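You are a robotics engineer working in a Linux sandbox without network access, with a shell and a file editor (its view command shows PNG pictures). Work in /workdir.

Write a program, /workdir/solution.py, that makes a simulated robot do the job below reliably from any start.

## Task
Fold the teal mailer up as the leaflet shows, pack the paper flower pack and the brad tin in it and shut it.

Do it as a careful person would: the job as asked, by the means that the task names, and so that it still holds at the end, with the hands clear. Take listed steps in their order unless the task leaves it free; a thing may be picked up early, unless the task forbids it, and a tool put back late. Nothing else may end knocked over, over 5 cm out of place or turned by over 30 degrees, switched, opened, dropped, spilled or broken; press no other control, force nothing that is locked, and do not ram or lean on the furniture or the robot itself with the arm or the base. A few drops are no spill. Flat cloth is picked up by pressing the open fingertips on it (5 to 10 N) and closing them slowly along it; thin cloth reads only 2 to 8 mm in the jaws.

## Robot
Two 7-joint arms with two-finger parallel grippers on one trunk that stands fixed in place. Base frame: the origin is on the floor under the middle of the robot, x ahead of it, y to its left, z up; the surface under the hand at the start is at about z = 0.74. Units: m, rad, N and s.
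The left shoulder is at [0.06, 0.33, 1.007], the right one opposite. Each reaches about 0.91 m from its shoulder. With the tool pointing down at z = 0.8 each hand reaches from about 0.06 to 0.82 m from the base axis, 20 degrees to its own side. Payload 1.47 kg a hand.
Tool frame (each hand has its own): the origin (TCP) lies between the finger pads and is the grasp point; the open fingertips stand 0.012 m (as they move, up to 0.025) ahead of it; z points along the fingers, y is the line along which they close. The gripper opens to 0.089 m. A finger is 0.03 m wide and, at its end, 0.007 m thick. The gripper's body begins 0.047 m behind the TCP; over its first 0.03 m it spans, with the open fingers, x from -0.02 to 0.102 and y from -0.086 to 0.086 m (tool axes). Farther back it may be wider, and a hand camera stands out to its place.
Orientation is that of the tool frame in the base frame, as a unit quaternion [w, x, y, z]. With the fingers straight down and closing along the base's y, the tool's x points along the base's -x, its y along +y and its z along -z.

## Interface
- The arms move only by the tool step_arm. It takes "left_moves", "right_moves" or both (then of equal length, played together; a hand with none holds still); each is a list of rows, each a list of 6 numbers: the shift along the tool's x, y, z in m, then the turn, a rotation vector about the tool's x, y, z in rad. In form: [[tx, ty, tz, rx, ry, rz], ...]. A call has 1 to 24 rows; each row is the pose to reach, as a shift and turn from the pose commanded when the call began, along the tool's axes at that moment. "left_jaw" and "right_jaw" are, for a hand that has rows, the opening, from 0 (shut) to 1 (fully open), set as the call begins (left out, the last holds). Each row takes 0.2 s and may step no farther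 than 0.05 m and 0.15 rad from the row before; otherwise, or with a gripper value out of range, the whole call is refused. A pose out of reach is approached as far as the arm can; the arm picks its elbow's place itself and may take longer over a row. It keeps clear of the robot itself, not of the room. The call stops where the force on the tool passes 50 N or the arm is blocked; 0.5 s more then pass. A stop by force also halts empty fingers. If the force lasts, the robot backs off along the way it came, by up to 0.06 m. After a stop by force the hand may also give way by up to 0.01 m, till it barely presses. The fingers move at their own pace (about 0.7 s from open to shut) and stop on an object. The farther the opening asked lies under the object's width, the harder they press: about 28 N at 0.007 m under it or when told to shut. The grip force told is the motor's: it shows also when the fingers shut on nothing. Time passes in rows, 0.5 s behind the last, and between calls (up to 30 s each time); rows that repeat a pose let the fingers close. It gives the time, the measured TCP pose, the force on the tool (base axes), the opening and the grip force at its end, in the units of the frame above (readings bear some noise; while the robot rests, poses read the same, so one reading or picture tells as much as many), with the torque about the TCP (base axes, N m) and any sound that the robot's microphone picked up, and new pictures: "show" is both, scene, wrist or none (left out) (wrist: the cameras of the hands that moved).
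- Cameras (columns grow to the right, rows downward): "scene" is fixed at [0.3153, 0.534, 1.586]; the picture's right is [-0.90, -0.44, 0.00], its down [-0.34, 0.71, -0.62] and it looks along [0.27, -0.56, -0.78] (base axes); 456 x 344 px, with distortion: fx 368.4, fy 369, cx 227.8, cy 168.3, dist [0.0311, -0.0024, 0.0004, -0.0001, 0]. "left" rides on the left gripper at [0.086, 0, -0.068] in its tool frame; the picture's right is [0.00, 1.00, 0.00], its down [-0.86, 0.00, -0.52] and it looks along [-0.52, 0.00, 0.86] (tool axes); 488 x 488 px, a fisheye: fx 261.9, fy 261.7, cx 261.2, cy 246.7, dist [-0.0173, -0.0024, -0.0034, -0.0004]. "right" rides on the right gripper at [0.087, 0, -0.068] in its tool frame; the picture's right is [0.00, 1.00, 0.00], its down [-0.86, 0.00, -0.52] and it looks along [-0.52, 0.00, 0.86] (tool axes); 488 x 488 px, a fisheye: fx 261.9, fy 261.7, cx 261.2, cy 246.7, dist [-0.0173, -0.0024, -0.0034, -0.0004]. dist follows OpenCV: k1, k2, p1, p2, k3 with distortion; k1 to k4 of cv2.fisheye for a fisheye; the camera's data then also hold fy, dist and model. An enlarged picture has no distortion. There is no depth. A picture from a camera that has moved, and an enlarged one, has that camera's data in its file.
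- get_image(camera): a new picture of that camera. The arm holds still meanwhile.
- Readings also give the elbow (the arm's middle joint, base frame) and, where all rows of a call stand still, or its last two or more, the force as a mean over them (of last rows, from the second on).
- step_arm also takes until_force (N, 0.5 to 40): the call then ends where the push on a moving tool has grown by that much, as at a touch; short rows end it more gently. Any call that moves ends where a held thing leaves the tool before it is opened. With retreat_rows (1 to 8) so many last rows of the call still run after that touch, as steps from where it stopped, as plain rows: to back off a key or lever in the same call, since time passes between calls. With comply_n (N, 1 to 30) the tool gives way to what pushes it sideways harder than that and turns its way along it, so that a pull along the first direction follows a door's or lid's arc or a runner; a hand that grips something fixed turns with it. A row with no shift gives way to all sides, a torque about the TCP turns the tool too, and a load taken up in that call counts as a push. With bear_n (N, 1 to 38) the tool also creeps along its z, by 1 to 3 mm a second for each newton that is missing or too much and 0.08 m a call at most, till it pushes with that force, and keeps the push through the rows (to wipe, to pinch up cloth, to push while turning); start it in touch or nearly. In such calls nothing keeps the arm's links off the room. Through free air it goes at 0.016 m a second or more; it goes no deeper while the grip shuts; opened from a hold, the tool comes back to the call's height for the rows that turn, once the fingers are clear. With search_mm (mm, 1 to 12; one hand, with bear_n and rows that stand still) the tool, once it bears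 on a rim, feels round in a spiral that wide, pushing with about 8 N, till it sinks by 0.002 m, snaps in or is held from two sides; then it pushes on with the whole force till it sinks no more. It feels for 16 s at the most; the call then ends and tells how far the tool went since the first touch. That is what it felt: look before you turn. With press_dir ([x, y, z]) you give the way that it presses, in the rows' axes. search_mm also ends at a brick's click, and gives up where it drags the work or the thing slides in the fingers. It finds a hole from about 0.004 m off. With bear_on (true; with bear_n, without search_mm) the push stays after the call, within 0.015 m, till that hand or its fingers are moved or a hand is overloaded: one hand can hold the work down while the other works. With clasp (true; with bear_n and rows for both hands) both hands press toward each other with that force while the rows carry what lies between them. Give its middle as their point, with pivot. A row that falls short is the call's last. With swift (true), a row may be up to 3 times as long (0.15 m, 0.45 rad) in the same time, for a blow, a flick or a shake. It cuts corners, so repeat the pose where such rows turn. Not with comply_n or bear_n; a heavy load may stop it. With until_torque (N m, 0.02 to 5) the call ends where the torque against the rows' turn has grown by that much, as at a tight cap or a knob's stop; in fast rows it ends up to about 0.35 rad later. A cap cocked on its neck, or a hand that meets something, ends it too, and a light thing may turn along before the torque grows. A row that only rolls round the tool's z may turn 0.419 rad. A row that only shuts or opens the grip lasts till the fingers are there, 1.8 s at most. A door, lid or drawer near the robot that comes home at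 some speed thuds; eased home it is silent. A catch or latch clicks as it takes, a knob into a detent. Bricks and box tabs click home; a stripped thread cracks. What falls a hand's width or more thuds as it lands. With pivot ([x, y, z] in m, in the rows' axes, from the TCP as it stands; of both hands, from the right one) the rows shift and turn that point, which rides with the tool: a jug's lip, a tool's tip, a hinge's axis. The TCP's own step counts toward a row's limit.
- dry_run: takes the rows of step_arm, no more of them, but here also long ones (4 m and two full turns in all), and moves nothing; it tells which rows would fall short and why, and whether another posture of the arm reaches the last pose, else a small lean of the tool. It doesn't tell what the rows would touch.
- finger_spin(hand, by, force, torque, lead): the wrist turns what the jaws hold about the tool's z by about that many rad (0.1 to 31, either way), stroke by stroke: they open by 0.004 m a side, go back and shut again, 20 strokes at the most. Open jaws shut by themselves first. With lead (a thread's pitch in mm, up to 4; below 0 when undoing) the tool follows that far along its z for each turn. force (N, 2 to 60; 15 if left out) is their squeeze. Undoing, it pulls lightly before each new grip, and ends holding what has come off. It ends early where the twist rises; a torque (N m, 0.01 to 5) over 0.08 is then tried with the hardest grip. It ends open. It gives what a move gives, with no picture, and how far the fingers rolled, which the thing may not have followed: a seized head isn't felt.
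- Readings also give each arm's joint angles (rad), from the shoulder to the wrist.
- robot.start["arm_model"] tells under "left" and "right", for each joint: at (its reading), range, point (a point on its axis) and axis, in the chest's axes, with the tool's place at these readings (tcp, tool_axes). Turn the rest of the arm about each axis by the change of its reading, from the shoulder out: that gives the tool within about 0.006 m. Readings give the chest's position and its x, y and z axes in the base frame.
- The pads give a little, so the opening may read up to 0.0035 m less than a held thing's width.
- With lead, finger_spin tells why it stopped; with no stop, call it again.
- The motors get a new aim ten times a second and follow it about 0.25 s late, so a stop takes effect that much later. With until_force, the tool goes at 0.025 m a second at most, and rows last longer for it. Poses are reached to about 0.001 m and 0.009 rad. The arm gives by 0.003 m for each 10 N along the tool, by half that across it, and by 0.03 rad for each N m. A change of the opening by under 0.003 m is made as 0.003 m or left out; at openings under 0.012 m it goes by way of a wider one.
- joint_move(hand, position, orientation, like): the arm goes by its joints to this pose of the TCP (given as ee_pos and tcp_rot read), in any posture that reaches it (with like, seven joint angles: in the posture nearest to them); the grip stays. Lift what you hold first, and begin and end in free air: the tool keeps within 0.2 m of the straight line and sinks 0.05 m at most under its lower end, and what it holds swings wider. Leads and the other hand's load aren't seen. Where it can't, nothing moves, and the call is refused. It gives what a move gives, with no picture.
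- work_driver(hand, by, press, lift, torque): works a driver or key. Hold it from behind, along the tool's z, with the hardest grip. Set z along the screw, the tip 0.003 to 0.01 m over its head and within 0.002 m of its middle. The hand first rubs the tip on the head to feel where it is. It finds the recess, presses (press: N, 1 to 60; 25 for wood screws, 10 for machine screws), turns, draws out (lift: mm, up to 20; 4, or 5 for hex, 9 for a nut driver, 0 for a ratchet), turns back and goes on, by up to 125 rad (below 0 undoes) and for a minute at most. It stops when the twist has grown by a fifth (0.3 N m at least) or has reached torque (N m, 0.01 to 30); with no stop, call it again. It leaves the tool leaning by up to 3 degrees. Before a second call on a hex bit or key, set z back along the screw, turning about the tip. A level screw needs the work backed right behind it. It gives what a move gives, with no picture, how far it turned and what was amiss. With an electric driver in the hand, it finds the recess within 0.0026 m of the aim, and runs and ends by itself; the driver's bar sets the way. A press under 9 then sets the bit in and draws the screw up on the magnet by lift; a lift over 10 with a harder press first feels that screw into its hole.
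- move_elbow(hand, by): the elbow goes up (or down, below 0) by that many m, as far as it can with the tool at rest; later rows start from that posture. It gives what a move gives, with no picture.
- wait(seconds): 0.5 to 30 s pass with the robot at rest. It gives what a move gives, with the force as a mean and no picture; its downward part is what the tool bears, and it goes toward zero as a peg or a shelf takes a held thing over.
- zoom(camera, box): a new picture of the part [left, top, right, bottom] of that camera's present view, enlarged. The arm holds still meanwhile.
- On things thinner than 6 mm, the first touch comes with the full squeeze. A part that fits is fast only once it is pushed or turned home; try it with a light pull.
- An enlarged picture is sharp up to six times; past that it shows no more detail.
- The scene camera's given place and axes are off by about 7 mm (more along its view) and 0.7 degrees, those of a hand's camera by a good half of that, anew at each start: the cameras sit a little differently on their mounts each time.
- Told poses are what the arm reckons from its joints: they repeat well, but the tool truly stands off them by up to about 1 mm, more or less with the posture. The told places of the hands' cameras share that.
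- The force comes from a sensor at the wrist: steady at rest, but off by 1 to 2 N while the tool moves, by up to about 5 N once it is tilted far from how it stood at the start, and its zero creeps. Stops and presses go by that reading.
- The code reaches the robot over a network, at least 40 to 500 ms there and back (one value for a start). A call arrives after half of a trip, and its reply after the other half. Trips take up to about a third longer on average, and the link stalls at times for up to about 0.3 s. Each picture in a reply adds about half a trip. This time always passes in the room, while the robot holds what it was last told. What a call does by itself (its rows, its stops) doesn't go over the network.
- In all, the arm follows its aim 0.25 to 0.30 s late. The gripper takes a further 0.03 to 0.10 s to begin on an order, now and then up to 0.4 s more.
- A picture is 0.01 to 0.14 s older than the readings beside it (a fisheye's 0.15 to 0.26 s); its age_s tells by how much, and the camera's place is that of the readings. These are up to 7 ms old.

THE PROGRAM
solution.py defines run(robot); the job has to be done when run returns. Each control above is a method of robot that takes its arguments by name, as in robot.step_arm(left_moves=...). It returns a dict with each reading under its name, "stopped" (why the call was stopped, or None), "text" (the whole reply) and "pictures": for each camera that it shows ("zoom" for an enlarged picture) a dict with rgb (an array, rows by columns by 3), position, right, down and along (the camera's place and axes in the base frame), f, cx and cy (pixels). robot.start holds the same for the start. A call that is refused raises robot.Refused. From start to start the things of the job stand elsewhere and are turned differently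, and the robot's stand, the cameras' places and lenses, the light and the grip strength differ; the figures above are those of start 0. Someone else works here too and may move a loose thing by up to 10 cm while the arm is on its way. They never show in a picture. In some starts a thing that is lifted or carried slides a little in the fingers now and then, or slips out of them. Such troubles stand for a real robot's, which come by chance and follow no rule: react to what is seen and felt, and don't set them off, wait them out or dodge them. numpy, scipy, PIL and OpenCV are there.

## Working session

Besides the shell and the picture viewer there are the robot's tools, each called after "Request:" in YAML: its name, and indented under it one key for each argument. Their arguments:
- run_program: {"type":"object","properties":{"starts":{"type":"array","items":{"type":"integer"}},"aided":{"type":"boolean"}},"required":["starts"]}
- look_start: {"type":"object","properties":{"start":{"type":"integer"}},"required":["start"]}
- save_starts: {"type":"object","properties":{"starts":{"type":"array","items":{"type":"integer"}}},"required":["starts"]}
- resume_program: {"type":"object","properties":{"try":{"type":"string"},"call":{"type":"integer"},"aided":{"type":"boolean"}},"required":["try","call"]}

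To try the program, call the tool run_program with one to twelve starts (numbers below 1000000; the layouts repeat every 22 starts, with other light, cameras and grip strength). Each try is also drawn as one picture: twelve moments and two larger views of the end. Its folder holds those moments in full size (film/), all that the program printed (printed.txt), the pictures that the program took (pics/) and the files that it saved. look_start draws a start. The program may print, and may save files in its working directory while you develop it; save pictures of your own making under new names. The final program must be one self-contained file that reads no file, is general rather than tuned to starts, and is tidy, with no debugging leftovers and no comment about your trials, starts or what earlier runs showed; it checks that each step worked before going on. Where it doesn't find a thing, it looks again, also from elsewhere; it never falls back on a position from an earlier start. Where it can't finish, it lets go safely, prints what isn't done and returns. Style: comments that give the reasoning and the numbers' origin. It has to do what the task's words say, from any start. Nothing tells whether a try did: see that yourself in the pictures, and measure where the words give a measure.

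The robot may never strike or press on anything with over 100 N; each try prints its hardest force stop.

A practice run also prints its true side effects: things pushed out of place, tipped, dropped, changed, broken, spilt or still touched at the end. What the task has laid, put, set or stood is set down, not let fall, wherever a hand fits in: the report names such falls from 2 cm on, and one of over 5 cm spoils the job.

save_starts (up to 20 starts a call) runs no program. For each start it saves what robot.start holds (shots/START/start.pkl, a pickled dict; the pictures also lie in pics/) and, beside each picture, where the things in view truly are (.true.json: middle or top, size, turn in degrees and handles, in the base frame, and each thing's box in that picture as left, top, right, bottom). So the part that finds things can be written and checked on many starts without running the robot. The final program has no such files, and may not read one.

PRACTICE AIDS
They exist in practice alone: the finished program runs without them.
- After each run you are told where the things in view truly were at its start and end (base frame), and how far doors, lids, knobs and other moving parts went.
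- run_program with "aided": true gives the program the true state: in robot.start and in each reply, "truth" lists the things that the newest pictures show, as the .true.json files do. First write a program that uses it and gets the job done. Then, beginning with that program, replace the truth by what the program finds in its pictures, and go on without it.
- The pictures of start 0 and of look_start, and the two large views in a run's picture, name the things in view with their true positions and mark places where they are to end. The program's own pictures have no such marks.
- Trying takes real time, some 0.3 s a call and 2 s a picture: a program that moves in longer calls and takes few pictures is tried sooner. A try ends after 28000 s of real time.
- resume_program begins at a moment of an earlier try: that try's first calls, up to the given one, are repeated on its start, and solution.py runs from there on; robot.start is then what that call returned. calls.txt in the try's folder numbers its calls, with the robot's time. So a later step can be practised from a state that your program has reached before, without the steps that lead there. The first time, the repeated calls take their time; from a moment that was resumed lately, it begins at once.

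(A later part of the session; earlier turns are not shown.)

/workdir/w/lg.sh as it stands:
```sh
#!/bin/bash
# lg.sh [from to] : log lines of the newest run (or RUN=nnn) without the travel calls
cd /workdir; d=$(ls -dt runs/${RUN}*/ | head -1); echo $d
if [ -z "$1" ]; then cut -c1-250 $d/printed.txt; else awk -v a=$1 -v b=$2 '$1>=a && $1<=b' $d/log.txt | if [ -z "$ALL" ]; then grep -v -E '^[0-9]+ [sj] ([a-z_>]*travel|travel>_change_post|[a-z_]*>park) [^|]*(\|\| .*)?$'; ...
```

```bash
cd /workdir && cat w/s3_vision.py w/s4_poses.py
```

```text
# ---------------------------------------------------------------------------------------------
# Vision
# ---------------------------------------------------------------------------------------------

TEAL = 0.15                 # (G - R) / (G + R): over 0.3 on the card, under 0.05 on all near it
OWN_HAND_ROW = 390          # below this row a wrist camera sees only its own hand


class View:
    """A wrist camera's picture.  `mount` (shift, rotation vector) corrects its told pose."""

    def __init__(self, hand, picture, mount):
        self.hand = hand
        self.told = rigid(np.c_[picture["right"], picture["down"], picture["along"]],
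                          1000 * np.array(picture["position"]))
        self.focal = vec(picture["f"], picture["fy"])
        self.centre = vec(picture["cx"], picture["cy"])
        self.dist = np.array(picture["dist"])
        self.rgb = np.float32(picture["rgb"])
        smooth = cv2.GaussianBlur(self.rgb, (0, 0), 0.7)
        self.green = smooth[..., 1] - smooth[..., 0]
        self.teal = self.green / (smooth[..., 1] + smooth[..., 0] + 20)
        self.remount(mount)

    def remount(self, mount):
        self.pose = moved(self.told, mount[:3], np.radians(mount[3:]))
        self.eye = self.pose[:3, 3]

    def project(self, points):
        """OpenCV's fisheye model."""
        local = (points - self.eye) @ self.pose[:3, :3]
        radius = np.hypot(local[..., 0], local[..., 1]) + 1e-9
        angle = np.minimum(np.arctan2(radius, local[..., 2]), 1.5)
        bent = angle * np.polyval(np.r_[self.dist[::-1], 1], angle ** 2)
        return local[..., :2] * (bent / radius)[..., None] * self.focal + self.centre

    def shows(self, pixels):
        """Inside the picture and the lens's circle (1.05 rad), and above the hand."""
        return ((pixels > 3).all(-1) & (pixels[..., 0] < self.rgb.shape[1] - 4)
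                & (pixels[..., 1] < OWN_HAND_ROW)
                & (np.linalg.norm((pixels - self.centre) / self.focal, axis=-1) < 1.05))

    @staticmethod
    def sample(image, pixels):
        pixels = np.float32(pixels)
        return cv2.remap(image, pixels[..., 0], pixels[..., 1], cv2.INTER_LINEAR)

    def plan(self, image, xs, ys, z):
        """An image laid onto a level grid (rows are x, columns y), and which cells it shows."""
        grid = np.stack(np.meshgrid(xs, ys, [z], indexing="ij"), -1)[:, :, 0]
        pixels = self.project(grid)
        return self.sample(image, pixels), self.shows(pixels)


def find_blank(views, z):
    """The flat blank's rough place, by matching its outline to a plan of what is teal."""
    cell, half = 4, 72
    xs, ys = np.arange(0, 1100, cell), np.arange(-700, 700, cell)
    evidence = np.zeros((len(xs), len(ys)), np.float32)
    for view in views:
        teal, shown = view.plan(view.teal, xs, ys, z)
        evidence += np.where(teal > TEAL, 1, -1) * shown / np.float32(len(views))
    best = (-1, None)
    for yaw in range(-180, 180, 4):
        blank = np.zeros((2 * half + 1, 2 * half + 1), np.uint8)
        for panel in PANELS:
            corners = apply(turn(Z, yaw), panel.border)[:, 1::-1] / cell + half
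            cv2.fillPoly(blank, [np.int32(np.round(corners))], 1)
        scores = cv2.matchTemplate(evidence, np.float32(blank), cv2.TM_CCORR) / blank.sum()
        row, column = np.unravel_index(scores.argmax(), scores.shape)
        if scores[row, column] > best[0]:
            best = (scores[row, column], flat_shape(xs[row + half], ys[column + half], z, yaw))
    return best[1] if best[0] > 0.4 else None


def find_table_edge(views, shape):
    """The x of the table's near edge, which runs along y: the strongest line in front of the
    blank's middle.  The median along the line disregards what overhangs it."""
    xs, ys = np.arange(270, shape["x"], 1.0), np.arange(-260, 260, 4.0)
    steps = []
    for view in views:
        rgb, shown = view.plan(view.rgb, xs, ys, shape["z"])
        change = np.linalg.norm(np.log(rgb[6:] + 10) - np.log(rgb[:-6] + 10), axis=2)
        steps.append(change * (shown[6:] & shown[:-6]))
    strength = cv2.GaussianBlur(np.median(np.mean(steps, 0), axis=1), (1, 7), 0).ravel()
    return xs[strength.argmax() + 3] if strength.max() > 0.05 else None


def cover(view, shape):
    """Which pixels, at half size, the mailer would cover."""
    mask = np.zeros((view.teal.shape[0] // 2, view.teal.shape[1] // 2), np.uint8)
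    poses = panel_poses(shape)
    borders = [apply(poses[panel.name], panel.border) for panel in PANELS]
    pixels = np.int32(view.project(np.vstack(borders)) * 8 - 4)
    for polygon in np.split(pixels, np.cumsum([len(border) for border in borders])[:-1]):
        cv2.fillPoly(mask, [polygon], 1, shift=4)
    return mask > 0


def rough_fit(views, shape, joints):
    """Try the place and each of these joints over its range, one at a time, for the shape that
    covers most teal and least else.  What the outline doesn't show stays as expected."""
    evidence = []
    for view in views:
        teal = cv2.resize(view.teal, None, fx=0.5, fy=0.5, interpolation=cv2.INTER_AREA)
        pixels = 2.0 * np.indices(teal.shape)[::-1].transpose(1, 2, 0)
        evidence.append(np.where(teal > TEAL, 1, -1) * view.shows(pixels))
    expected, shape = shape, dict(shape)

    def score(trial):
        surprise = sum(abs(trial[name] - expected[name]) for name in joints)
        return sum(e[cover(view, trial)].sum() for view, e in zip(views, evidence)) - surprise

    for reach, spacing in ((120, 12), (36, 6), (12, 3), (4, 2)):
        for name in PLACE + tuple(joints):
            offsets = np.arange(-reach, reach + 1, spacing) * (0.4 if name == "yaw" else 1)
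            values = [value for value in shape[name] + offsets
                      if name in PLACE or -15 <= value <= 150]
            shape[name] = max(values, key=lambda value: score({**shape, name: value}))
    return shape


def outline_points(shape):
    poses = panel_poses(shape)
    return np.vstack([apply(poses[panel.name], panel.points) for panel in PANELS])


def depth_of_card(poses, eye, points):
    """Along the rays through these points: the nearest card, as a share of the way there."""
    nearest = np.full(len(points), np.inf)
    for panel in PANELS:
        back = np.linalg.inv(poses[panel.name])
        start, rays = apply(back, eye), (points - eye) @ back[:3, :3].T
        share = (CARD / 2 - start[2]) / np.where(np.abs(rays[:, 2]) < 1e-6, 1e-6, rays[:, 2])
        hit = (share > 0) & panel.covers(start + share[:, None] * rays)
        nearest = np.where(hit, np.minimum(nearest, share), nearest)
    return nearest


def match_edges(view, shape, reach):
    """Look for the model's edges within `reach` pixels.  Against the room an edge is a step from
    teal to not teal; against more card a cut edge shows as a brown line.  Returns the outline
    points that were found, their normals in the picture and their places along these normals,
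    and how many points ought to show."""
    poses = panel_poses(shape)
    points = outline_points(shape)
    tangents = np.vstack([panel.tangents @ poses[panel.name][:3, :3].T for panel in PANELS])
    faces = np.vstack([np.tile(poses[panel.name][:3, 2], (len(panel.cut), 1)) for panel in PANELS])
    cut = np.concatenate([panel.cut for panel in PANELS])
    outward = np.cross(tangents, faces)
    rays = unit(points - view.eye)
    across = unit(np.cross(tangents, rays))
    across *= np.where((across * outward).sum(1) < 0, -1, 1)[:, None]

    pixels = view.project(points)
    along = unit(view.project(points + tangents) - pixels)
    normals = along[:, ::-1] * (1, -1)
    scale = ((view.project(points + across) - pixels) * normals).sum(1)
    normals *= np.sign(scale)[:, None]
    # The teal face nearest the camera ends off the card's middle plane, and folds bulge out.
    near_face = -np.sign((faces * rays).sum(1)) * (faces * across).sum(1)
    step_offset = np.abs(scale) * CARD / 2 * np.where(cut, near_face, np.abs(near_face))

    clear = (view.shows(pixels) & (np.abs((tangents * rays).sum(1)) < 0.9)
             & (depth_of_card(poses, view.eye, points + outward) > 0.98))
    free = np.all([np.isinf(depth_of_card(poses, view.eye, points + k * across))
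                   for k in (2.5, 5)], 0)
    backed_by_card = np.isfinite(depth_of_card(poses, view.eye, points - 4 * across))
    step = clear & free & backed_by_card
    line = clear & ~free & backed_by_card & cut & ((outward * rays).sum(1) < -0.45)

    offsets = np.arange(-reach - 3, reach + 3.1, 0.5)
    probes = pixels[:, None] + offsets[:, None] * normals[:, None]
    green, teal = view.sample(view.green, probes), view.sample(view.teal, probes) > TEAL

    def at(profile, pixel):
        first = int(2 * pixel) + 6
        return profile[:, first:first + 4 * reach + 1]

    drop = (at(green, -1) - at(green, 1)) * (at(teal, -2.5) & ~at(teal, 2.5))
    dip = (np.minimum(at(green, -2.5), at(green, 2.5)) - at(green, 0)) * (at(teal, -3) & at(teal, 3))
    response = np.where(step[:, None], drop, dip * (dip > 0.6 * at(green, 0)))
    best = (response * np.exp(-(at(offsets[None], 0) / reach) ** 2)).argmax(1)
    index = np.arange(len(points))
    window = np.abs(np.arange(response.shape[1]) - best[:, None]) <= 3
    peak = (response * window).max(1)
    weights = np.maximum(response - peak[:, None] / 2, 0) * window
    found = (step | line) & (peak > 8)
    where = (weights * at(offsets[None], 0)).sum(1) / (weights.sum(1) + 1e-9)
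    places = (pixels * normals).sum(1) + where - step * step_offset
    return index[found], normals[found], places[found], step


def fine_fit(views, shape, joints, mounts=None):
    """Gauss-Newton fit of the place and these joints to the edges in the pictures; with `mounts`
    also of the cameras' mounts, which are changed in place.  Returns the shape and the share of
    its outline that the pictures bear out."""
    names = PLACE + tuple(joints)
    hands = sorted(mounts or ())
    # How far each unknown may be off; a mount is off most along the camera's view.
    spread = np.r_[[10.0] * len(names), [3, 3, 7, 0.4, 0.4, 0.4] * len(hands)]
    prior = np.r_[[shape[name] for name in names], np.zeros(6 * len(hands))]
    values = np.concatenate([prior[:len(names)]] + [mounts[hand] for hand in hands])

    def adopt(values):
        for k, hand in enumerate(hands):
            mounts[hand] = values[len(names) + 6 * k:][:6]
        for view in views if hands else ():
            view.remount(mounts[view.hand])
        return {**shape, **dict(zip(names, values))}

    def misfit(values, matches):
        points = outline_points(adopt(values))
        return np.concatenate([(view.project(points[index]) * normals).sum(1) - places
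                               for view, (index, normals, places, _) in zip(views, matches)])

    for reach in (10, 8, 6, 4, 3, 3):
        matches = [match_edges(view, adopt(values), reach) for view in views]
        errors = misfit(values, matches)
        slopes = np.array([(misfit(values + 0.01 * nudge, matches) - errors) / 0.01
                           for nudge in np.eye(len(values))]).T
        change = np.zeros(len(values))
        for tolerance in (0.5 * reach, 0.3 * reach, 0.2 * reach):
            weights = 1 / (1 + ((errors + slopes @ change) / tolerance) ** 2) ** 2
            change = -np.linalg.solve(slopes.T * weights @ slopes + np.diag(spread ** -2),
                                      slopes.T * weights @ errors + (values - prior) / spread ** 2)
        values = values + change
    on_outline = np.concatenate([step[index] for index, _, _, step in matches])
    confirmed = (on_outline & (np.abs(misfit(values, matches)) < 1.5)).sum()
    return adopt(values), confirmed / max(1, sum(match[3].sum() for match in matches))


class Thing:
    """One of the things to pack.  `tint` tells from colours, divided by the table's, how much
    they are its own (0 to 1); `label` is the share of its top's width that has another colour;
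    `slot` is where along the mailer it is to lie."""

    HEIGHT = 18
    DRAWING, PATCH = 111, 161       # cells of 1 mm across a drawing and the patch it is sought in

    def __init__(self, name, length, width, tint, label, slot):
        self.name, self.length, self.width = name, length, width
        self.tint, self.label, self.slot = tint, label, slot
        self.oblong = length > width
        self.place = None           # x, y and the heading of its length

    @property
    def hand(self):
        return "left" if self.place[1] > 0 else "right"

    def find(self, views, z, edge):
        """Its place, by matching a drawing of it to plans at half its height."""
        xs, ys, level = np.arange(edge, 830.0), np.arange(-600, 600.0), z + self.HEIGHT / 2
        best = (0.55, None)
        for view in views:
            for evidence, enough, label, doubt in self.clues(*view.plan(view.rgb, xs, ys, level)):
                for patch, centre in self.patches(evidence, enough):
                    spot = vec(xs[0], ys[0]) + centre
                    for heading in range(-90, 90, 2) if self.oblong else (0,):
                        drawing = self.drawing(view.eye - (*spot, level), heading, label)
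                        scores = cv2.matchTemplate(patch, drawing, cv2.TM_CCOEFF_NORMED)
                        _, score, _, cell = cv2.minMaxLoc(scores)
                        if score - doubt > best[0]:
                            place = spot + cell[::-1] - (self.PATCH - self.DRAWING) / 2
                            best = (score - doubt, vec(*place, heading))
        return best[1]

    def clues(self, rgb, shown):
        """Its own colour, also where glare leaves just a trace of it; and whatever isn't teal,
        which sets it off inside the mailer but holds for the other thing too."""
        rgb = cv2.GaussianBlur(rgb, (0, 0), 1)
        warm = shown & (rgb[..., 0] > 0.9 * rgb[..., 1]) & (rgb[..., 0] > 30)
        if warm.any():
            tint = self.tint(*(rgb / np.median(rgb[warm], axis=0) + 0.08).transpose(2, 0, 1))
            yield tint * shown, 0.6, self.label, 0
            yield tint * shown, 0.2, self.label, 0.05
            yield 1.0 * warm, 1, 0, 0.25

    def patches(self, evidence, enough):
        """Each blot of about its size by itself, with the row and column of its middle.  Grain
        makes faint blots too, but none with a core of full colour."""
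        faint = np.clip(evidence / enough, 0, 1)
        disc = cv2.getStructuringElement(cv2.MORPH_ELLIPSE, (17, 17))
        count, blots, boxes, centres = cv2.connectedComponentsWithStats(np.uint8(faint > 0.4))
        for blot in range(1, count):
            if (0.6 * self.width < boxes[blot, 2:4].max() < 1.7 * self.length
                    and (evidence[blots == blot] > 0.6).sum() > 60):
                alone = np.float32(faint * cv2.dilate(np.uint8(blots == blot), disc))
                patch = cv2.getRectSubPix(alone, (self.PATCH,) * 2, tuple(centres[blot]))
                yield cv2.morphologyEx(patch, cv2.MORPH_CLOSE, disc), centres[blot][::-1]

    def drawing(self, eye, heading, label):
        """How it shows in the plan, seen from `eye` (counted from its middle)."""
        if self.oblong:
            rim = vec((1, 1, 0), (1, -1, 0), (-1, -1, 0), (-1, 1, 0))
        else:
            rim = vec(*[(cos(angle), sin(angle), 0) for angle in range(0, 360, 15)])
        rim = apply(turn(Z, heading), rim * (self.length / 2, self.width / 2, 0))
        top, bottom = rim + self.HEIGHT / 2 * Z, rim - self.HEIGHT / 2 * Z
        image = np.zeros((self.DRAWING,) * 2, np.float32)
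        layers = [(np.vstack([top, bottom]), 1), (top * (label, label, 1), 0)]
        for points, value in layers[:2 if label else 1]:
            seen = eye + (points - eye) * (eye[2] / (eye[2] - points[:, 2:]))
            cells = np.int32(16 * (seen[:, 1::-1] + self.DRAWING // 2))
            cv2.fillConvexPoly(image, cv2.convexHull(cells), value, shift=4)
        return cv2.GaussianBlur(image, (0, 0), 1)


def pink(red, green, blue):
    return np.minimum((red + blue) / (2 * green) - 1.03, red / green - 0.96) / 0.1


def gold(red, green, blue):
    return (np.minimum(red, green) / blue - 1.1) / 0.3


# ---------------------------------------------------------------------------------------------
# Tool poses, in the mailer's frame unless said otherwise
#
# Shut fingers are stiff and make a tip of 30 x 13.  Open ones yield at about 3 N on their backs,
# so anything firmer than that is done with shut fingers or between the pads.
# ---------------------------------------------------------------------------------------------

TIP = 25                    # shut fingertips ahead of the TCP
FINGER_WIDTH, FINGER_THICKNESS = 30, 6.5


def tip_offset(gap):
    """The fingers swing on 55 mm links, so their tips draw back as they open."""
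    return vec(0, 0, np.sqrt(55 ** 2 - (gap / 2 - 8.5) ** 2) - 54.4)


def facing(back, camera):
    """Tool axes with the hand toward `back` of the tips and its camera on the side `camera`."""
    z = -unit(vec(*back))
    x = unit(camera - z * (z @ camera))
    return np.c_[x, np.cross(z, x), z]


def tilted(hand, outward, camera, toward_robot=0):
    """Tool axes that lean to the hand's own side, that lean swung round toward the robot."""
    return facing((-sin(outward) * sin(toward_robot), SIDE[hand] * sin(outward) * cos(toward_robot),
                   cos(outward)), camera)


def tool(point, axes, offset=(0, 0, 0)):
    """The pose that puts the tip, or the place `offset` from it in tool axes, on a point."""
    return rigid(axes, point - axes @ (TIP * Z + offset))


def backed(pose, distance):
    return pose @ shift(z=-distance)


def survey_pose(hand, x, y):
    """Base frame: as the hand starts, but tilted so that its camera sees the table's edge too."""
    return rigid(facing((sin(15), 0, cos(15)), -X), (x, SIDE[hand] * y, 1050))


def viewpoint(hand, x=510, y=200, z=930):
    """Base frame: sees the mailer from the side, where every wall's lean shows."""
    return tool(vec(x, SIDE[hand] * y, z), tilted(hand, 62, Z))


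def corner_pose(hand, end, clearance, z):
    """Shut tip in the corner between a side strip and the back (end 1) or front (-1) ear."""
    return tool(vec(end * (STRIP_U + FINGER_WIDTH / 2 + clearance),
                    SIDE[hand] * (EAR_V + FINGER_THICKNESS + clearance), z), facing(Z, X))


PINCH_HEIGHT = 35           # of the fingertips on the front wall, from its hinge


def wall_grip(hand, fold, slant, v, camera, pitch=0):
    """Pinch on the front wall.  The hand stands in the wall's plane, `slant` to the side;
    `pitch` raises the floor about the back hinge."""
    along = vec(-cos(pitch + fold), 0, sin(pitch + fold))
    outward = SIDE[hand] * Y
    hinge = vec(FLOOR_U - 2 * FLOOR_U * cos(pitch), 0, CARD / 2 + 2 * FLOOR_U * sin(pitch))
    return tool(hinge + v * outward + PINCH_HEIGHT * along,
                facing(cos(slant) * along + sin(slant) * outward,
                       camera * (sin(slant) * along - cos(slant) * outward)))


# In line with the wall, to get a finger under it; from the side, to swing the floor over the
# lid; from above, to hold the mailer with room for the other hand.
FORK = {"slant": 0, "v": 55, "camera": 1}
SWING = {"slant": 65, "v": 65, "camera": 1}
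VISE = {"slant": 20, "v": 45, "camera": -1}


def scoop(hand, fold, gap):
    """Open jaws at a slope of 45, the lower pad under the front wall's edge.  The pads grip too
    well for the edge to slide on them, so one point of the pad follows the edge's arc."""
    slope = wall_grip(hand, 45, **FORK)[:3, :3]
    edge = vec(-FLOOR_U - WALL * cos(fold), SIDE[hand] * FORK["v"], CARD / 2 + WALL * sin(fold))
    lower = -np.sign(slope[2, 1])
    return tool(edge, slope, tip_offset(gap) + (0, lower * (gap - CARD) / 2, PINCH_HEIGHT - WALL))


def ear_pose(hand, u, v, z=30, toward_robot=0):
    """The shut tip's upper corner, low enough to pass under the leaning back wall."""
    return tool(vec(u, SIDE[hand] * v, z), tilted(hand, 55, Z, toward_robot), (13, 0, -3))


def ear_push(hand, end, fold):
    """The tip behind the back (end 1) or front (-1) ear, 38 from its hinge.  The back wall
    gives way outward by up to 19 late in the fold; the tip follows it, clear of the wing."""
    hinge_u, swing = FLOOR_U, 0
    if end > 0:
        hinge_u += 1.5 + 19 * np.clip((fold - 100) / 80, 0, 1)
        swing = 25 * np.clip((fold - 70) / 70, 0, 1)
    return ear_pose(hand, end * (hinge_u - 38 * sin(fold) + 6 * cos(fold)),
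                    WALL_V + 38 * cos(fold) + 6 * sin(fold), toward_robot=swing)


def wedge_pose(hand, lean, radius=58.3, rock=0):
    """The shut tip's rear corner on the back ear's chamfer, the back wall leaning out by `lean`.
    The chamfer lies about 59 from the wall's hinge, 56 degrees above the floor, and nearly square
    to that radius: so the tip presses on it and rolls the wall upright by friction."""
    tilt = 10.5 - lean + rock
    point = vec(FLOOR_U - radius * cos(55.8 + lean), SIDE[hand] * 82,
                CARD / 2 + radius * sin(55.8 + lean))
    return tool(point, facing((-sin(tilt), SIDE[hand] * sin(8), cos(tilt)), -X), (-16, 0, 0.6))


def side_grip(hand, z=14):
    """Pinch on both ears of a side at once, or on its finished wall; it leans off the lid."""
    return tool(vec(0, SIDE[hand] * WALL_V, z), facing((-sin(11), 0, cos(11)), -X))


ROLL_GAP = 36               # the jaws' opening while they roll a side strip over the ears


def roll_pose(hand, v, z, tilt, gap, pad):
    """Tip of the inner (pad 1) or outer (-1) pad, or of both (0), at a place in the side's cross
    section.  At u = -16 the hand clears the wing."""
    v, z = vec(v, z) + pad * gap / 2 * vec(cos(tilt), -sin(tilt))
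    return tool(vec(-16, SIDE[hand] * v, z), tilted(hand, tilt, -X), tip_offset(gap))


def strip_push(hand, outer, inner, reach, tilt, lift=0):
    """The inner finger's back under the inner wall, `reach` from its hinge.  `outer` is the outer
    wall's slope, `inner` the fold from there on and `lift` the slope of the floor."""
    def toward(angle):
        return vec(cos(angle), sin(angle))

    point = (vec(-FLOOR_V, CARD / 2) + 2 * FLOOR_V * toward(lift) + WALL * toward(outer)
             + TOP * toward(outer + inner / 2) + reach * toward(outer + inner)
             + 5 * toward(outer + inner - 90) + 3.5 * toward(-tilt))
    return roll_pose(hand, *point, tilt, ROLL_GAP, 1)


def thing_grip(x, y, heading, z, gap):
    """Grip across a flat thing that stands at height z, the tips 4 off the ground.  At heading 0
    the hand leans toward the robot and has its camera on that side, both clear of the lid."""
    along = vec(cos(heading), sin(heading), 0)
    return tool(vec(x, y, z + 7), facing(cos(10) * Z - sin(10) * along, -along), tip_offset(gap))


class Lid:
    """Poses on the lid; its `lean` counts from upright (0) to shut (90)."""

    BRACE_GAP = 67

    def __init__(self, shape):
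        wall = shape["back wall"]
        self.hinge = vec(FLOOR_U + WALL * cos(wall), 0, CARD / 2 + WALL * sin(wall))
        self.lean = wall + shape["lid"] - 90

    @staticmethod
    def axes(lean):
        """Along the lid, and out of its inner face."""
        return vec(-sin(lean), 0, cos(lean)), vec(-cos(lean), 0, -sin(lean))

    def wing_grip(self, hand, fold, lean):
        """Near the wing's root, so that the fingers stay above the side wall as the wing enters."""
        along, inward = self.axes(lean)
        outward = SIDE[hand] * Y
        wing = cos(fold) * outward + sin(fold) * inward
        return tool(self.hinge + 70 * along + LID_V * outward + 22 * wing,
                    facing(cos(25) * along + sin(25) * wing, sin(25) * along - cos(25) * wing))

    def flap_grip(self, hand, fold):
        along, inward = self.axes(self.lean)
        outward = SIDE[hand] * Y
        flap = cos(fold) * along + sin(fold) * inward
        return tool(self.hinge + LID * along + 50 * outward + 28 * flap,
                    facing(cos(65) * flap + sin(65) * outward, cos(65) * outward - sin(65) * flap))

    def brace(self, hand, lean):
        """Open jaws from the side, astride the back hinge: one fingertip stands behind the back
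        wall and the other on the lid.  Both are loaded edgewise, where they are stiff."""
        along, inward = self.axes(lean)
        behind = self.hinge + (CARD / 2 + 1, 0, -10)
        upon = self.hinge + 61 * along - CARD / 2 * inward
        normal = unit(np.cross(Y, upon - behind))
        return tool((behind + upon) / 2,
                    facing(cos(55) * normal + sin(55) * SIDE[hand] * Y, normal),
                    tip_offset(self.BRACE_GAP) - FINGER_WIDTH / 2 * X)

    def press(self, hand, lean):
        """The upright shut tip near the lid's front edge, its side on the robot's side first."""
        along, inward = self.axes(lean)
        axes = facing(Z, SIDE[hand] * Y)
        edge = -np.sign(axes[0, 1]) * 5 * np.clip((90 - lean) / 15, 0, 1)
        return tool(self.hinge + 85 * along - CARD / 2 * inward, axes, (0, edge, 0))

    def flap_push(self, hand, lean, fold, reach, clearance=0):
        """The shut tip on the flap's outer face, leaning away from the hand on the lid."""
        along, inward = self.axes(lean)
        flap = cos(fold) * along + sin(fold) * inward
        outside = sin(fold) * along - cos(fold) * inward
        point = self.hinge + LID * along + reach * flap + (CARD / 2 + 5 + clearance) * outside
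        return tool(point, facing((-sin(40), 0, cos(40)), -SIDE[hand] * Y), (0, 0, -4))
```

```bash
cd /workdir && cat w/dev.py; sed -n 312,322p w/s5_task.py; cat w/vlib.py; ls runs/057_start19
```

```text
# ======================= development only =======================
import pickle, sys, time as _time
CHEAT = True
FROM = None      # name of the step to begin with when resuming
UNTIL = None
np.set_printoptions(precision=1, suppress=True, linewidth=200)
TN = {'tuck flap': 'flap', 'left lid wing': 'left wing', 'right lid wing': 'right wing'}
short = lambda k: ''.join(w[0] for w in k.split()).upper() if ' ' in k else k


class Spy:
    def __init__(s, robot):
        s.r = robot; s.Refused = robot.Refused; s.start = robot.start; s.n = 0; s.T = {}; s.fresh = set(); s.note(robot.start)
        s.pics = []
    def note(s, r):
        t = r.get('truth')
        if t:
            for x in (t['things'] if isinstance(t, dict) else t):
                k = x['name'].replace('teal mailer ', ''); k = TN.get(k, k); s.T[k] = x; s.fresh.add(k)
    def __getattr__(s, name):
        def call(**k):
            if name != 'get_image': s.fresh = set()
            r = getattr(s.r, name)(**k); s.n += 1; s.note(r)
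            if name == 'get_image': s.pics.append((k['camera'], r['pictures'][k['camera']]))
            else:
                f = sys._getframe(); o = []
                while f:
                    if f.f_code.co_filename == __file__ and f.f_code.co_name not in ('call', '_call', 'run', '<lambda>', 'move'): o.append(f.f_code.co_name[:12])
                    f = f.f_back
                job = s.job; out = f'{s.n} {name[0]} ' + '>'.join([x for i,x in enumerate(o) if x not in o[:i]][:2][::-1])
                F = frame_of(job.shape) if job.shape else np.eye(4)
                for h in HANDS:
                    if h + '_moves' in k or k.get('hand') == h or np.abs(r[h + '_wrist_force']).max() > 4:
                        w, x, y, z = r[h + '_tcp_rot']; T = rigid(Rotation.from_quat([x, y, z, w]).as_matrix(), 1000 * np.array(r[h + '_ee_pos']))
                        out += f" {h[0].upper()}{apply(np.linalg.inv(F) @ T, TIP * Z)} F{np.array(r[h + '_wrist_force'])} g{1000 * r[h + '_finger_gap']:.1f} e{np.linalg.norm((T - job.arms.aim[h])[:3, 3]):.1f}"
                        if name == 'joint_move': out += f" q{np.round(r[h + '_joint angles'], 2).tolist()}"
                x = [l for l in r['text'].split('\n') if not l.startswith(('left_', 'right_', 'chest', 'time', 'taken', 'stops so')) and l.strip() and 'joints allow' not in l]
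                if x: out += ' | ' + ' '.join(x)[:200]
                if s.fresh: out += ' || ' + s.brief()
                with open('log.txt', 'a') as fh: fh.write(' '.join(out.split()).replace('[ ', '[').replace(' ]', ']') + '\n')
            return r
        return call
    def brief(s):
        m = s.T.get('teal mailer'); o = ''
        if 'teal mailer' in s.fresh: o = f"M({1000*m['centre'][0]:.0f},{1000*m['centre'][1]:.0f},{wrap(m['yaw']+90):.0f},t{m['tilt']}) "
        return o + ' '.join(f"{short(k)}={v['now']:.0f}" for k, v in s.T.items() if k in s.fresh and abs(v.get('now', 0)) > .9)
    def shape(s, old):
        m = s.T['teal mailer']; out = dict(old)
        out.update(x=1000 * m['centre'][0], y=1000 * m['centre'][1], yaw=wrap(m['yaw'] + 90))
        for pair in ('outer wall', 'wall top', 'back ear'):
            a, b = 'left ' + pair, 'right ' + pair
            if a in s.fresh and b in s.fresh and pair == 'outer wall':
                d = np.array(s.T[a]['pivot']) - s.T[b]['pivot']; out['yaw'] = np.degrees(np.arctan2(d[1], d[0])) - 90
        for k in out:
            if k in s.fresh and 'now' in s.T[k]: out[k] = s.T[k]['now']
        return out


class DevJob(Job):
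    def record(s, kind, before, joints=()):
        spy = s.arms.robot; true = spy.shape(s.shape) if spy.T else None
        pickle.dump(dict(kind=kind, pics=spy.pics, before=before, after=s.shape, true=true, T=spy.T, fresh=spy.fresh, joints=joints, mounts=s.mounts, edge=s.edge), open(f'look{spy.n:03d}.pkl', 'wb')); spy.pics = []
        names = PLACE + tuple(joints)
        if true: print(f'[{spy.n}] {kind}', ' '.join(f"{short(k)}={true[k]:.0f}({s.shape[k] - true[k]:+.1f}{'' if k in spy.fresh or k in PLACE else '?'})" for k in names))
        else: print(f'[{spy.n}] {kind}', ' '.join(f"{short(k)}={s.shape[k]:.1f}" for k in names))
        if CHEAT and true: s.shape = true
    def survey(s):
        if FROM is None:
            super().survey(); s.record('survey', None); T = s.arms.robot.T
            print('  edge', s.edge, s.mounts, [(t.place, t.name in T and T[t.name]['centre'][:2], t.name in T and T[t.name]['yaw']) for t in s.things])
        else:
            st = pickle.loads(STATE); s.shape, s.edge, s.mounts = st['shape'], st['edge'], st['mounts']
            for t, p in zip(s.things, st['places']): t.place = p
    def look(s, joints):
        before = dict(s.shape)
        try: super().look(joints)
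        except Failure:
            if not (CHEAT and s.arms.robot.T): raise
            print('  LOST')
        finally: s.record('look', before, joints)
    def check_back_wall(s):
        before = dict(s.shape)
        try: super().check_back_wall()
        except Miss:
            if not (CHEAT and s.arms.robot.T): raise
        finally: s.record('wall', before, WALLS[1:])
        if not 85.5 < s.shape['back wall'] < 91: raise Miss('true back wall off')
    def steps(s):
        on = FROM is None
        for step in super().steps():
            on = on or step[0] == FROM
            if not on: continue
            print(f'[{s.arms.robot.n}] == {step[0]}')
            pickle.dump(dict(shape={k: float(v) for k, v in s.shape.items()}, edge=s.edge, mounts=s.mounts, places=[t.place for t in s.things], n=s.arms.robot.n), open(f"state_{step[0].replace(' ', '_')}.pkl", 'wb'))
            yield step
            if step[0] == UNTIL: return


_find = Thing.find
def _find_logged(thing, views, z, edge):
    p = _find(thing, views, z, edge); spy = SPY; t = spy.T.get(thing.name)
    if len(spy.pics) <= 2:
        pickle.dump(dict(kind='thing', name=thing.name, pics=spy.pics, T=spy.T, fresh=spy.fresh, mounts=spy.job.mounts, z=z), open(f'thing{spy.n:03d}.pkl', 'wb')); spy.pics = []
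    true = t and vec(1000 * t['centre'][0], 1000 * t['centre'][1], wrap(t['yaw'], 180))
    print(f'[{spy.n}]   {thing.name}', p, '' if t is None or p is None else (p - true) * (1, 1, thing.oblong))
    return true if CHEAT and t and thing.name in spy.fresh else p
Thing.find = _find_logged


def run(robot):
    global SPY
    SPY = Spy(robot); job = SPY.job = DevJob(SPY)
    try: job.run(); print('ALL DONE', SPY.n)
    except (Failure, Miss) as trouble:
        job.let_go(); print(f"Not done: {trouble}")


def run_probe(robot):
    global SPY
    SPY = Spy(robot); job = SPY.job = DevJob(SPY); job.survey()
    try: probe(job)
    except (Failure, Miss) as trouble: print(f"Not done: {trouble}")
        return place is not None and np.sign(thing.slot) * (thing.slot - place[1]) < 6

    def packed(self, thing):
        """Look into the mailer from just over the top of its upright flap."""
        hand = "left" if thing.slot > 0 else "right"
        over = frame_of(self.shape) @ thing_grip(15, 2 * thing.slot, 0, 235, 0)
        thing.place = thing.find(self.views_from({hand: over}, "down"), TABLE_Z + CARD, self.edge)
        self.arms.park([hand])
        return self.in_slot(thing)

    # -- Front and back wall ----------------------------------------------------------------
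import sys,pickle,glob,os
exec(''.join(open(f'/workdir/w/{f}.py').read() for f in ('s1_core','s2_mailer','s3_vision','s4_poses','s5_task')))
np.set_printoptions(precision=1,suppress=True,linewidth=200)
def load(run,kind='look'): return [(os.path.basename(f)[:-4],pickle.load(open(f,'rb'))) for f in sorted(glob.glob(f'/workdir/runs/{run}_*/{kind}*.pkl'))]
def views(L,mounts=None): return [View(h,p,(mounts or L['mounts'])[h]) for h,p in L['pics']]
def true_mounts(Ls,skip=()):
    m={h:np.array(v) for h,v in Ls[0]['mounts'].items()}
    for h in HANDS:
        V=[(v,L['true']) for L in Ls for v in views(L,m) if v.hand==h]
        for reach in (6,4,3,3):
            for v,_ in V: v.remount(m[h])
            M=[match_edges(v,s,reach) for v,s in V]; P=[outline_points(s) for _,s in V]
            def mis(x):
                o=[]
                for (v,s),(i,n,p,_),pts in zip(V,M,P): v.remount(x); o.append((v.project(pts[i])*n).sum(1)-p)
                return np.concatenate(o)
            e=mis(m[h]); J=np.array([(mis(m[h]+.01*d)-e)/.01 for d in np.eye(6)]+[-np.ones(len(e))]).T; c=np.zeros(7)
            for t in (2,1,.7):
                w=1/(1+((e+J@c)/t)**2)**2; c=-np.linalg.solve(J.T*w@J+1e-3*np.eye(7),J.T*w@e)
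            m[h]=m[h]+c[:6]
        print(h,np.round(m[h],2).tolist(),'edge bias px',round(c[6],2),'rms',round(np.sqrt((w*(e+J@c)**2).sum()/w.sum()),2),'survey',np.round(Ls[0]['mounts'][h],2).tolist())
    return m
calls.txt
film
film.png
log.txt
look016.pkl
look022.pkl
look047.pkl
look085.pkl
look120.pkl
look161.pkl
look202.pkl
look242.pkl
look256.pkl
look279.pkl
pics
printed.txt
solution.py
state_back_wall_up.pkl
state_front_wall_up.pkl
state_left_ears_in.pkl
state_right_ears_in.pkl
state_right_side_wall_locked.pkl
```

```bash
cd /workdir && for s in 19 21 0; do RUN=057_start$s w/lg.sh; done; RUN=057_start19 w/lg.sh 200 300
```

```text
runs/057_start19/
[16]   paper flower pack [646.6 318.7  72. ] [0.6 2.7 1. ]
[16]   brad tin [ 661.1 -324.6    0. ] [ 1.1 -2.6 -0. ]
[16] survey x=613(+0.7) y=73(+0.3) yaw=22(+0.2)
  edge 434.0 {'left': array([ 2.8,  2.4, -5.4,  0.1,  0.2, -0.1]), 'right': array([ 2. ,  4.2, -9.1, -0. ,  0.4,  0.1])} [(array([646.6, 318.7,  72. ]), [0.646, 0.316], -109.0), (array([ 661.1, -324.6,    0. ]), [0.66, -0.322], -154.0)]
[16] == front wall up
[22] look x=613(+0.6) y=73(+0.5) yaw=22(+0.3)
[47] look x=507(+0.4) y=0(-0.0) yaw=2(+0.1)
[85] look x=452(-0.1) y=4(+0.3) yaw=0(+0.0) FW=60(+0.0?)
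[85] == back wall up
[120] look x=509(+0.4) y=0(+0.3) yaw=0(+0.1) pitch=0(+0.0?) FW=60(+0.0?) BW=60(+0.0?)
[120] == left ears in
[161] look x=509(+0.3) y=1(-0.7) yaw=0(+0.2) FW=60(+0.0?) BW=56(+0.0?) LFE=90(-0.5) LBE=91(-0.8)
[161] == right ears in
[202] look x=508(+0.4) y=-2(+0.3) yaw=-0(+0.1) FW=61(+0.0?) BW=57(+0.0?) RFE=90(-0.6) RBE=91(-1.3)
[202] == right side wall locked
[242] wall x=509(-0.2) y=0(+1.7) yaw=0(+0.3) BW=89(+1.6)
[256] wall x=510(-0.2) y=2(-1.9) yaw=1(-0.0) BW=89(+2.3)
right side wall locked: the back wall stands at 92 degrees
[279] look x=461(+48.8) y=15(-14.9) yaw=12(-11.5) FW=53(+35.0) BW=92(+0.0?) ROW=19(+31.2) RWT=1(-1.4) RIW=1(-1.4)
Not done: the mailer found again
runs/057_start21/
[16]   paper flower pack [487.4 182.7  44. ] [-2.6 -0.3  1. ]
[16]   brad tin [ 565.6 -448.2    0. ] [ 2.6 -4.2  0. ]
[16] survey x=531(+0.3) y=-203(-1.8) yaw=-39(+0.5)
  edge 333.0 {'left': array([ -0.5,  -5.1, -16.4,   0.1,  -0.1,  -0.4]), 'right': array([-2.2,  0.9,  0.7,  0.3, -0. , -0.2])} [(array([487.4, 182.7,  44. ]), [0.49, 0.183], 43.0), (array([ 565.6, -448.2,    0. ]), [0.563, -0.444], 137.0)]
[16] == front wall up
[21]   paper flower pack [487.5 181.9  42. ] [-2.5 -1.1 -1. ]
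[23]   paper flower pack [487.5 183.5  44. ] [-2.5  0.5  1. ]
[36]   brad tin [ 563.3 -446.1    0. ] [ 0.3 -2.1  0. ]
[38]   brad tin [ 563.5 -445.7    0. ] [ 0.5 -1.7  0. ]
[56] look x=531(+0.6) y=-203(-1.8) yaw=-39(+0.6)
[82] look x=406(-1.3) y=0(-0.9) yaw=-2(+0.5)
[120] look x=454(-0.2) y=6(-0.2) yaw=0(+0.5) FW=60(+0.0?)
[120] == back wall up
[155] look x=496(-1.1) y=1(+0.1) yaw=0(+0.3) pitch=-0(+0.0?) FW=60(+0.0?) BW=60(+0.0?)
[155] == left ears in
[196] look x=494(-0.8) y=1(-0.5) yaw=0(+0.4) FW=60(+0.0?) BW=59(+0.0?) LFE=90(+0.1) LBE=94(-0.3)
[196] == right ears in
[237] look x=495(-1.1) y=0(+0.0) yaw=0(+0.5) FW=61(+0.0?) BW=61(+0.0?) RFE=91(-0.9) RBE=92(-0.8)
[237] == right side wall locked
[276] wall x=495(-0.2) y=0(-0.3) yaw=0(+0.2) BW=86(+1.1)
[290] wall x=496(-0.2) y=-1(+0.7) yaw=0(+0.6) BW=86(+1.1)
[319] look x=496(-0.8) y=-1(+0.9) yaw=0(+0.4) FW=90(+0.0?) BW=88(+0.0?) ROW=90(-2.0) RWT=83(+7.4) RIW=96(-6.5)
[319] == left side wall locked
left side wall locked: stopped in row 4 (left hand): the held thing left the tool; the commanded pose is now the measured one
[361] look x=496(+0.0) y=0(+0.2) yaw=1(+0.2) FW=89(+0.0?) BW=90(+0.0?) LOW=90(+58.2) LWT=80(-59.3) LIW=99(-98.9)
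[361] == paper flower pack packed
[366]   paper flower pack [609.6 239.6  60. ] [-1.4 -0.4  0. ]
[368]   paper flower pack [609.4 240.3  60. ] [-1.6  0.3  0. ]
[388] look x=495(+0.2) y=-1(+0.7) yaw=1(+0.3)
[393]   paper flower pack [497.5  47.1   2. ] [-1.5  0.1  1. ]
[394] == brad tin packed
[399]   brad tin [ 598.5 -471.     0. ] [-0.5 -2.   0. ]
[401]   brad tin [ 600.1 -470.9    0. ] [ 1.1 -1.9  0. ]
[419] look x=495(+0.1) y=-1(+0.4) yaw=1(+0.3)
[424]   brad tin [495.4 -18.8   0. ] [ 0.4 -0.8 -0. ]
[425] == flap creased
[450] look x=495(+0.7) y=-1(+0.5) yaw=1(+0.2) lid=1(+0.0?) flap=47(-0.9) LW=-0(+0.3) RW=0(+0.1)
[450] == flap tucked in
[492] look x=496(-1.9) y=-1(-0.3) yaw=1(+0.9) lid=72(+0.0?) flap=103(+0.0?) LW=88(-0.5) RW=88(-0.5)
[492] == lid shut
[505] look x=493(-0.3) y=-1(-0.1) yaw=2(+0.3) lid=87(+0.0?) flap=90(+0.0?) LW=89(-1.0) RW=89(-1.0)
ALL DONE 505
runs/057_start0/
[15]   paper flower pack [594.9 326.7   6. ] [-2.1  1.7  1. ]
[15]   brad tin [ 549.3 -323.5    0. ] [ 0.3 -4.5 -0. ]
[15] survey x=506(-1.9) y=-6(-0.4) yaw=-38(+0.4)
  edge 382.0 {'left': array([ 2.5,  1.6, -1.3, -0.1,  0.1, -0.5]), 'right': array([ 2.1,  4.3,  4.7,  0.1,  0.6, -0.4])} [(array([594.9, 326.7,   6. ]), [0.597, 0.325], 5.0), (array([ 549.3, -323.5,    0. ]), [0.549, -0.319], -174.0)]
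[15] == front wall up
[20]   paper flower pack [598.6 323.6   6. ] [ 1.6 -1.4  1. ]
[22]   paper flower pack [599.  323.2   6. ] [ 2.  -1.8  1. ]
[35]   brad tin [ 547.2 -320.2    0. ] [-1.8 -1.2 -0. ]
[37]   brad tin [ 548.1 -320.4    0. ] [-0.9 -1.4 -0. ]
[54] look x=506(-1.9) y=-6(-0.1) yaw=-38(+0.4)
[79] look x=456(-1.9) y=0(-0.0) yaw=-1(+0.1)
[117] look x=455(-1.5) y=5(-0.3) yaw=0(+0.3) FW=60(+0.0?)
[117] == back wall up
[152] look x=496(-1.0) y=1(-0.1) yaw=0(+0.2) pitch=0(+0.0?) FW=60(+0.0?) BW=60(+0.0?)
[152] == left ears in
[193] look x=495(-1.1) y=0(-0.1) yaw=0(+0.0) FW=60(+0.0?) BW=55(+0.0?) LFE=91(+1.1) LBE=92(+0.3)
[193] == right ears in
[234] look x=495(-1.8) y=0(+0.2) yaw=0(-0.0) FW=61(+0.0?) BW=60(+0.0?) RFE=90(+0.5) RBE=92(+0.7)
[234] == right side wall locked
[273] wall x=495(-1.1) y=1(-0.1) yaw=0(+0.3) BW=87(+1.4)
[287] wall x=494(-0.8) y=1(-4.1) yaw=0(+0.4) BW=87(+1.2)
[316] look x=494(-1.2) y=1(+0.5) yaw=0(+0.5) FW=91(+0.0?) BW=89(+0.0?) ROW=90(-2.1) RWT=81(+8.9) RIW=98(-8.0)
[316] == left side wall locked
[363] look x=493(-0.3) y=1(+1.2) yaw=0(+0.4) FW=90(+0.0?) BW=91(+0.0?) LOW=90(+0.0) LWT=81(+9.4) LIW=99(-8.6)
[363] == paper flower pack packed
[368]   paper flower pack [608.5 319.9  60. ] [-2.5 -1.1  0. ]
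[370]   paper flower pack [608.5 320.6  60. ] [-2.5 -0.4  0. ]
[389] look x=496(-1.4) y=8(+0.8) yaw=2(+0.1)
[394]   paper flower pack [500.2  50.6  -2. ] [-1.8  0.6  0. ]
[395] == brad tin packed
[400]   brad tin [ 597.9 -320.6    0. ] [-2.1 -0.6 -0. ]
[402]   brad tin [ 599.1 -320.3    0. ] [-0.9 -0.3 -0. ]
[421] look x=496(-0.6) y=9(+0.4) yaw=2(+0.1)
[426]   brad tin [495.1  -9.8   0. ] [-1.9 -0.8 -0. ]
[427] == flap creased
[452] look x=495(-0.8) y=9(-0.1) yaw=3(-0.1) lid=1(-0.8) flap=48(-1.1) LW=0(-0.1) RW=0(-0.3)
[452] == flap tucked in
[494] look x=495(-2.0) y=8(+0.1) yaw=2(+0.4) lid=70(+0.5) flap=103(+3.6) LW=88(-0.5) RW=88(-0.5)
[494] == lid shut
[507] look x=492(-2.4) y=8(+0.6) yaw=3(+0.2) lid=90(+0.5) flap=90(+0.2) LW=89(-1.0) RW=89(-1.0)
ALL DONE 507
runs/057_start19/
213 s grip_front_w>pinch L[-70.6 46.8 31.9] F[0. 0. -0.2] g35.5 e1.6 || M(508,-2,0,t0) LFE=90 LBE=90 FW=61 RFE=90 BW=56 RBE=91
214 s pinch>set_jaws L[-70.6 46.8 32.] F[0.4 0.3 0.] g2.7 e1.6 || M(508,-2,0,t0) LFE=90 LBE=90 FW=61 RFE=90 BW=56 RBE=91
215 s square_walls>grip_front_w L[-53.1 46.3 36.6] F[-0.2 -0.1 0.7] g2.7 e1.2 || M(509,-2,0,t0) LFE=90 LBE=90 FW=90 RFE=90 BW=58 RBE=90 lid=3
216 s square_walls>carry L[-53.1 45.7 36.8] F[-0.5 0.2 0.7] g3.2 e0.8 || M(509,-1,0,t0) LFE=90 LBE=90 FW=90 RFE=90 BW=58 RBE=90 lid=3
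221 s fold_side>square_walls R[36.9 -83.2 73.7] F[0.2 0.2 0.1] g0.0 e0.5 || M(509,-1,0,t0) LFE=90 LBE=90 FW=90 RFE=90 BW=60 RBE=90 lid=3
222 s fold_side>square_walls R[5.3 -81.5 50.] F[-1.6 -0.5 4.1] g0.0 e1.6 || M(509,-1,0,t0) LFE=90 LBE=90 FW=90 RFE=89 BW=91 RBE=91 lid=3
223 s fold_side>square_walls R[7. -80.7 49.7] F[-1.3 0.8 7.] g0.0 e4.4 || M(509,-1,0,t0) LFE=90 LBE=90 FW=90 RFE=90 BW=90 RBE=93 lid=3
224 s unpinch>set_jaws L[-53.4 45.4 36.5] F[0. 0. 0.2] g24.0 e0.3 R[7.1 -80.7 49.7] F[-1.6 0.4 7.3] g0.0 e4.4 || M(509,-1,0,t0) LFE=90 LBE=90 FW=90 RFE=90 BW=90 RBE=93 lid=3
225 s square_walls>unpinch L[-53.4 72.5 112.1] F[-0.2 0.1 -0.2] g24.0 e0.6 R[7.1 -80.7 49.6] F[-0.8 -0.3 7.2] g0.0 e4.3 || M(509,-1,0,t0) LFE=90 LBE=90 FW=90 RFE=90 BW=89 RBE=92 lid=3
234 s square_walls>pinch L[-0.3 85. 13.6] F[-0.1 0.2 0.] g40.0 e0.4 R[7.2 -80.6 49.6] F[-0.8 0. 7.2] g0.0 e4.3 || M(510,-1,0,t0) LFE=90 LBE=90 FW=90 RFE=90 BW=89 RBE=93
235 s pinch>set_jaws L[-0.4 84.6 13.4] F[0.2 -1.6 0.] g3.2 e0.7 R[7.3 -80.5 49.8] F[-0.6 0.2 7.3] g0.0 e4.5 || M(510,-1,0,t0) LFE=89 LBE=89 FW=90 RFE=91 BW=89 RBE=93
236 s fold_side>square_walls R[-13.8 -161.9 117.5] F[0. 0.2 0.] g0.0 e0.4 || M(509,0,0,t0) LFE=90 LBE=90 FW=90 RFE=88 BW=89 lid=3
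252 s fold_side L[-0.6 88. 14.] F[-0.5 -0.3 0.9] g2.7 e1.0 || M(509,5,0,t14) LFE=90 LOW=14 LBE=90 FW=90 RFE=88 BW=89 lid=3
253 s fold_side R[-15.8 -202.7 38.7] F[0. 0.1 -0.1] g35.5 e0.5 || M(509,5,0,t14) LFE=90 LOW=14 LBE=90 FW=90 BW=89 lid=3
254 s fold_side L[0.3 85.3 13.8] F[0.3 0.9 0.] g3.2 e0.5 R[-15.6 -174.3 65.3] F[-0.2 -0.6 -0.5] g35.5 e0.3 || M(510,2,1,t0) LFE=90 LBE=90 FW=90 RFE=88 RIW=6 BW=89 RWT=7 ROW=44
257 s unpinch>set_jaws L[-0.2 86.9 13.8] F[-0.1 0.5 -0.1] g24.0 e0.4 || M(513,15,-1,t5) LFE=98 LOW=4 LBE=91 FW=64 RFE=88 RIW=4 BW=66 RWT=5 ROW=32
258 s let_go>unpinch L[-14.5 86.8 82.5] F[0.2 0.3 -0.5] g24.0 e0.9 || M(460,19,10,t58) LFE=103 LBE=90 FW=54 RFE=88 RIW=1 BW=58 RWT=1 ROW=19
259 s unpinch>set_jaws R[-17.5 -172.5 65.4] F[-0.1 0. 0.1] g49.5 e0.4 || M(462,17,11,t58) LFE=102 LBE=90 FW=54 RFE=88 RIW=1 BW=58 RWT=1 ROW=20
260 s let_go>unpinch R[-18.9 -234.5 98.3] F[0.1 0. 0.] g49.5 e0.6 || M(462,17,11,t58) LFE=101 LBE=90 FW=54 RFE=88 RIW=1 BW=58 RWT=1 lid=3
```

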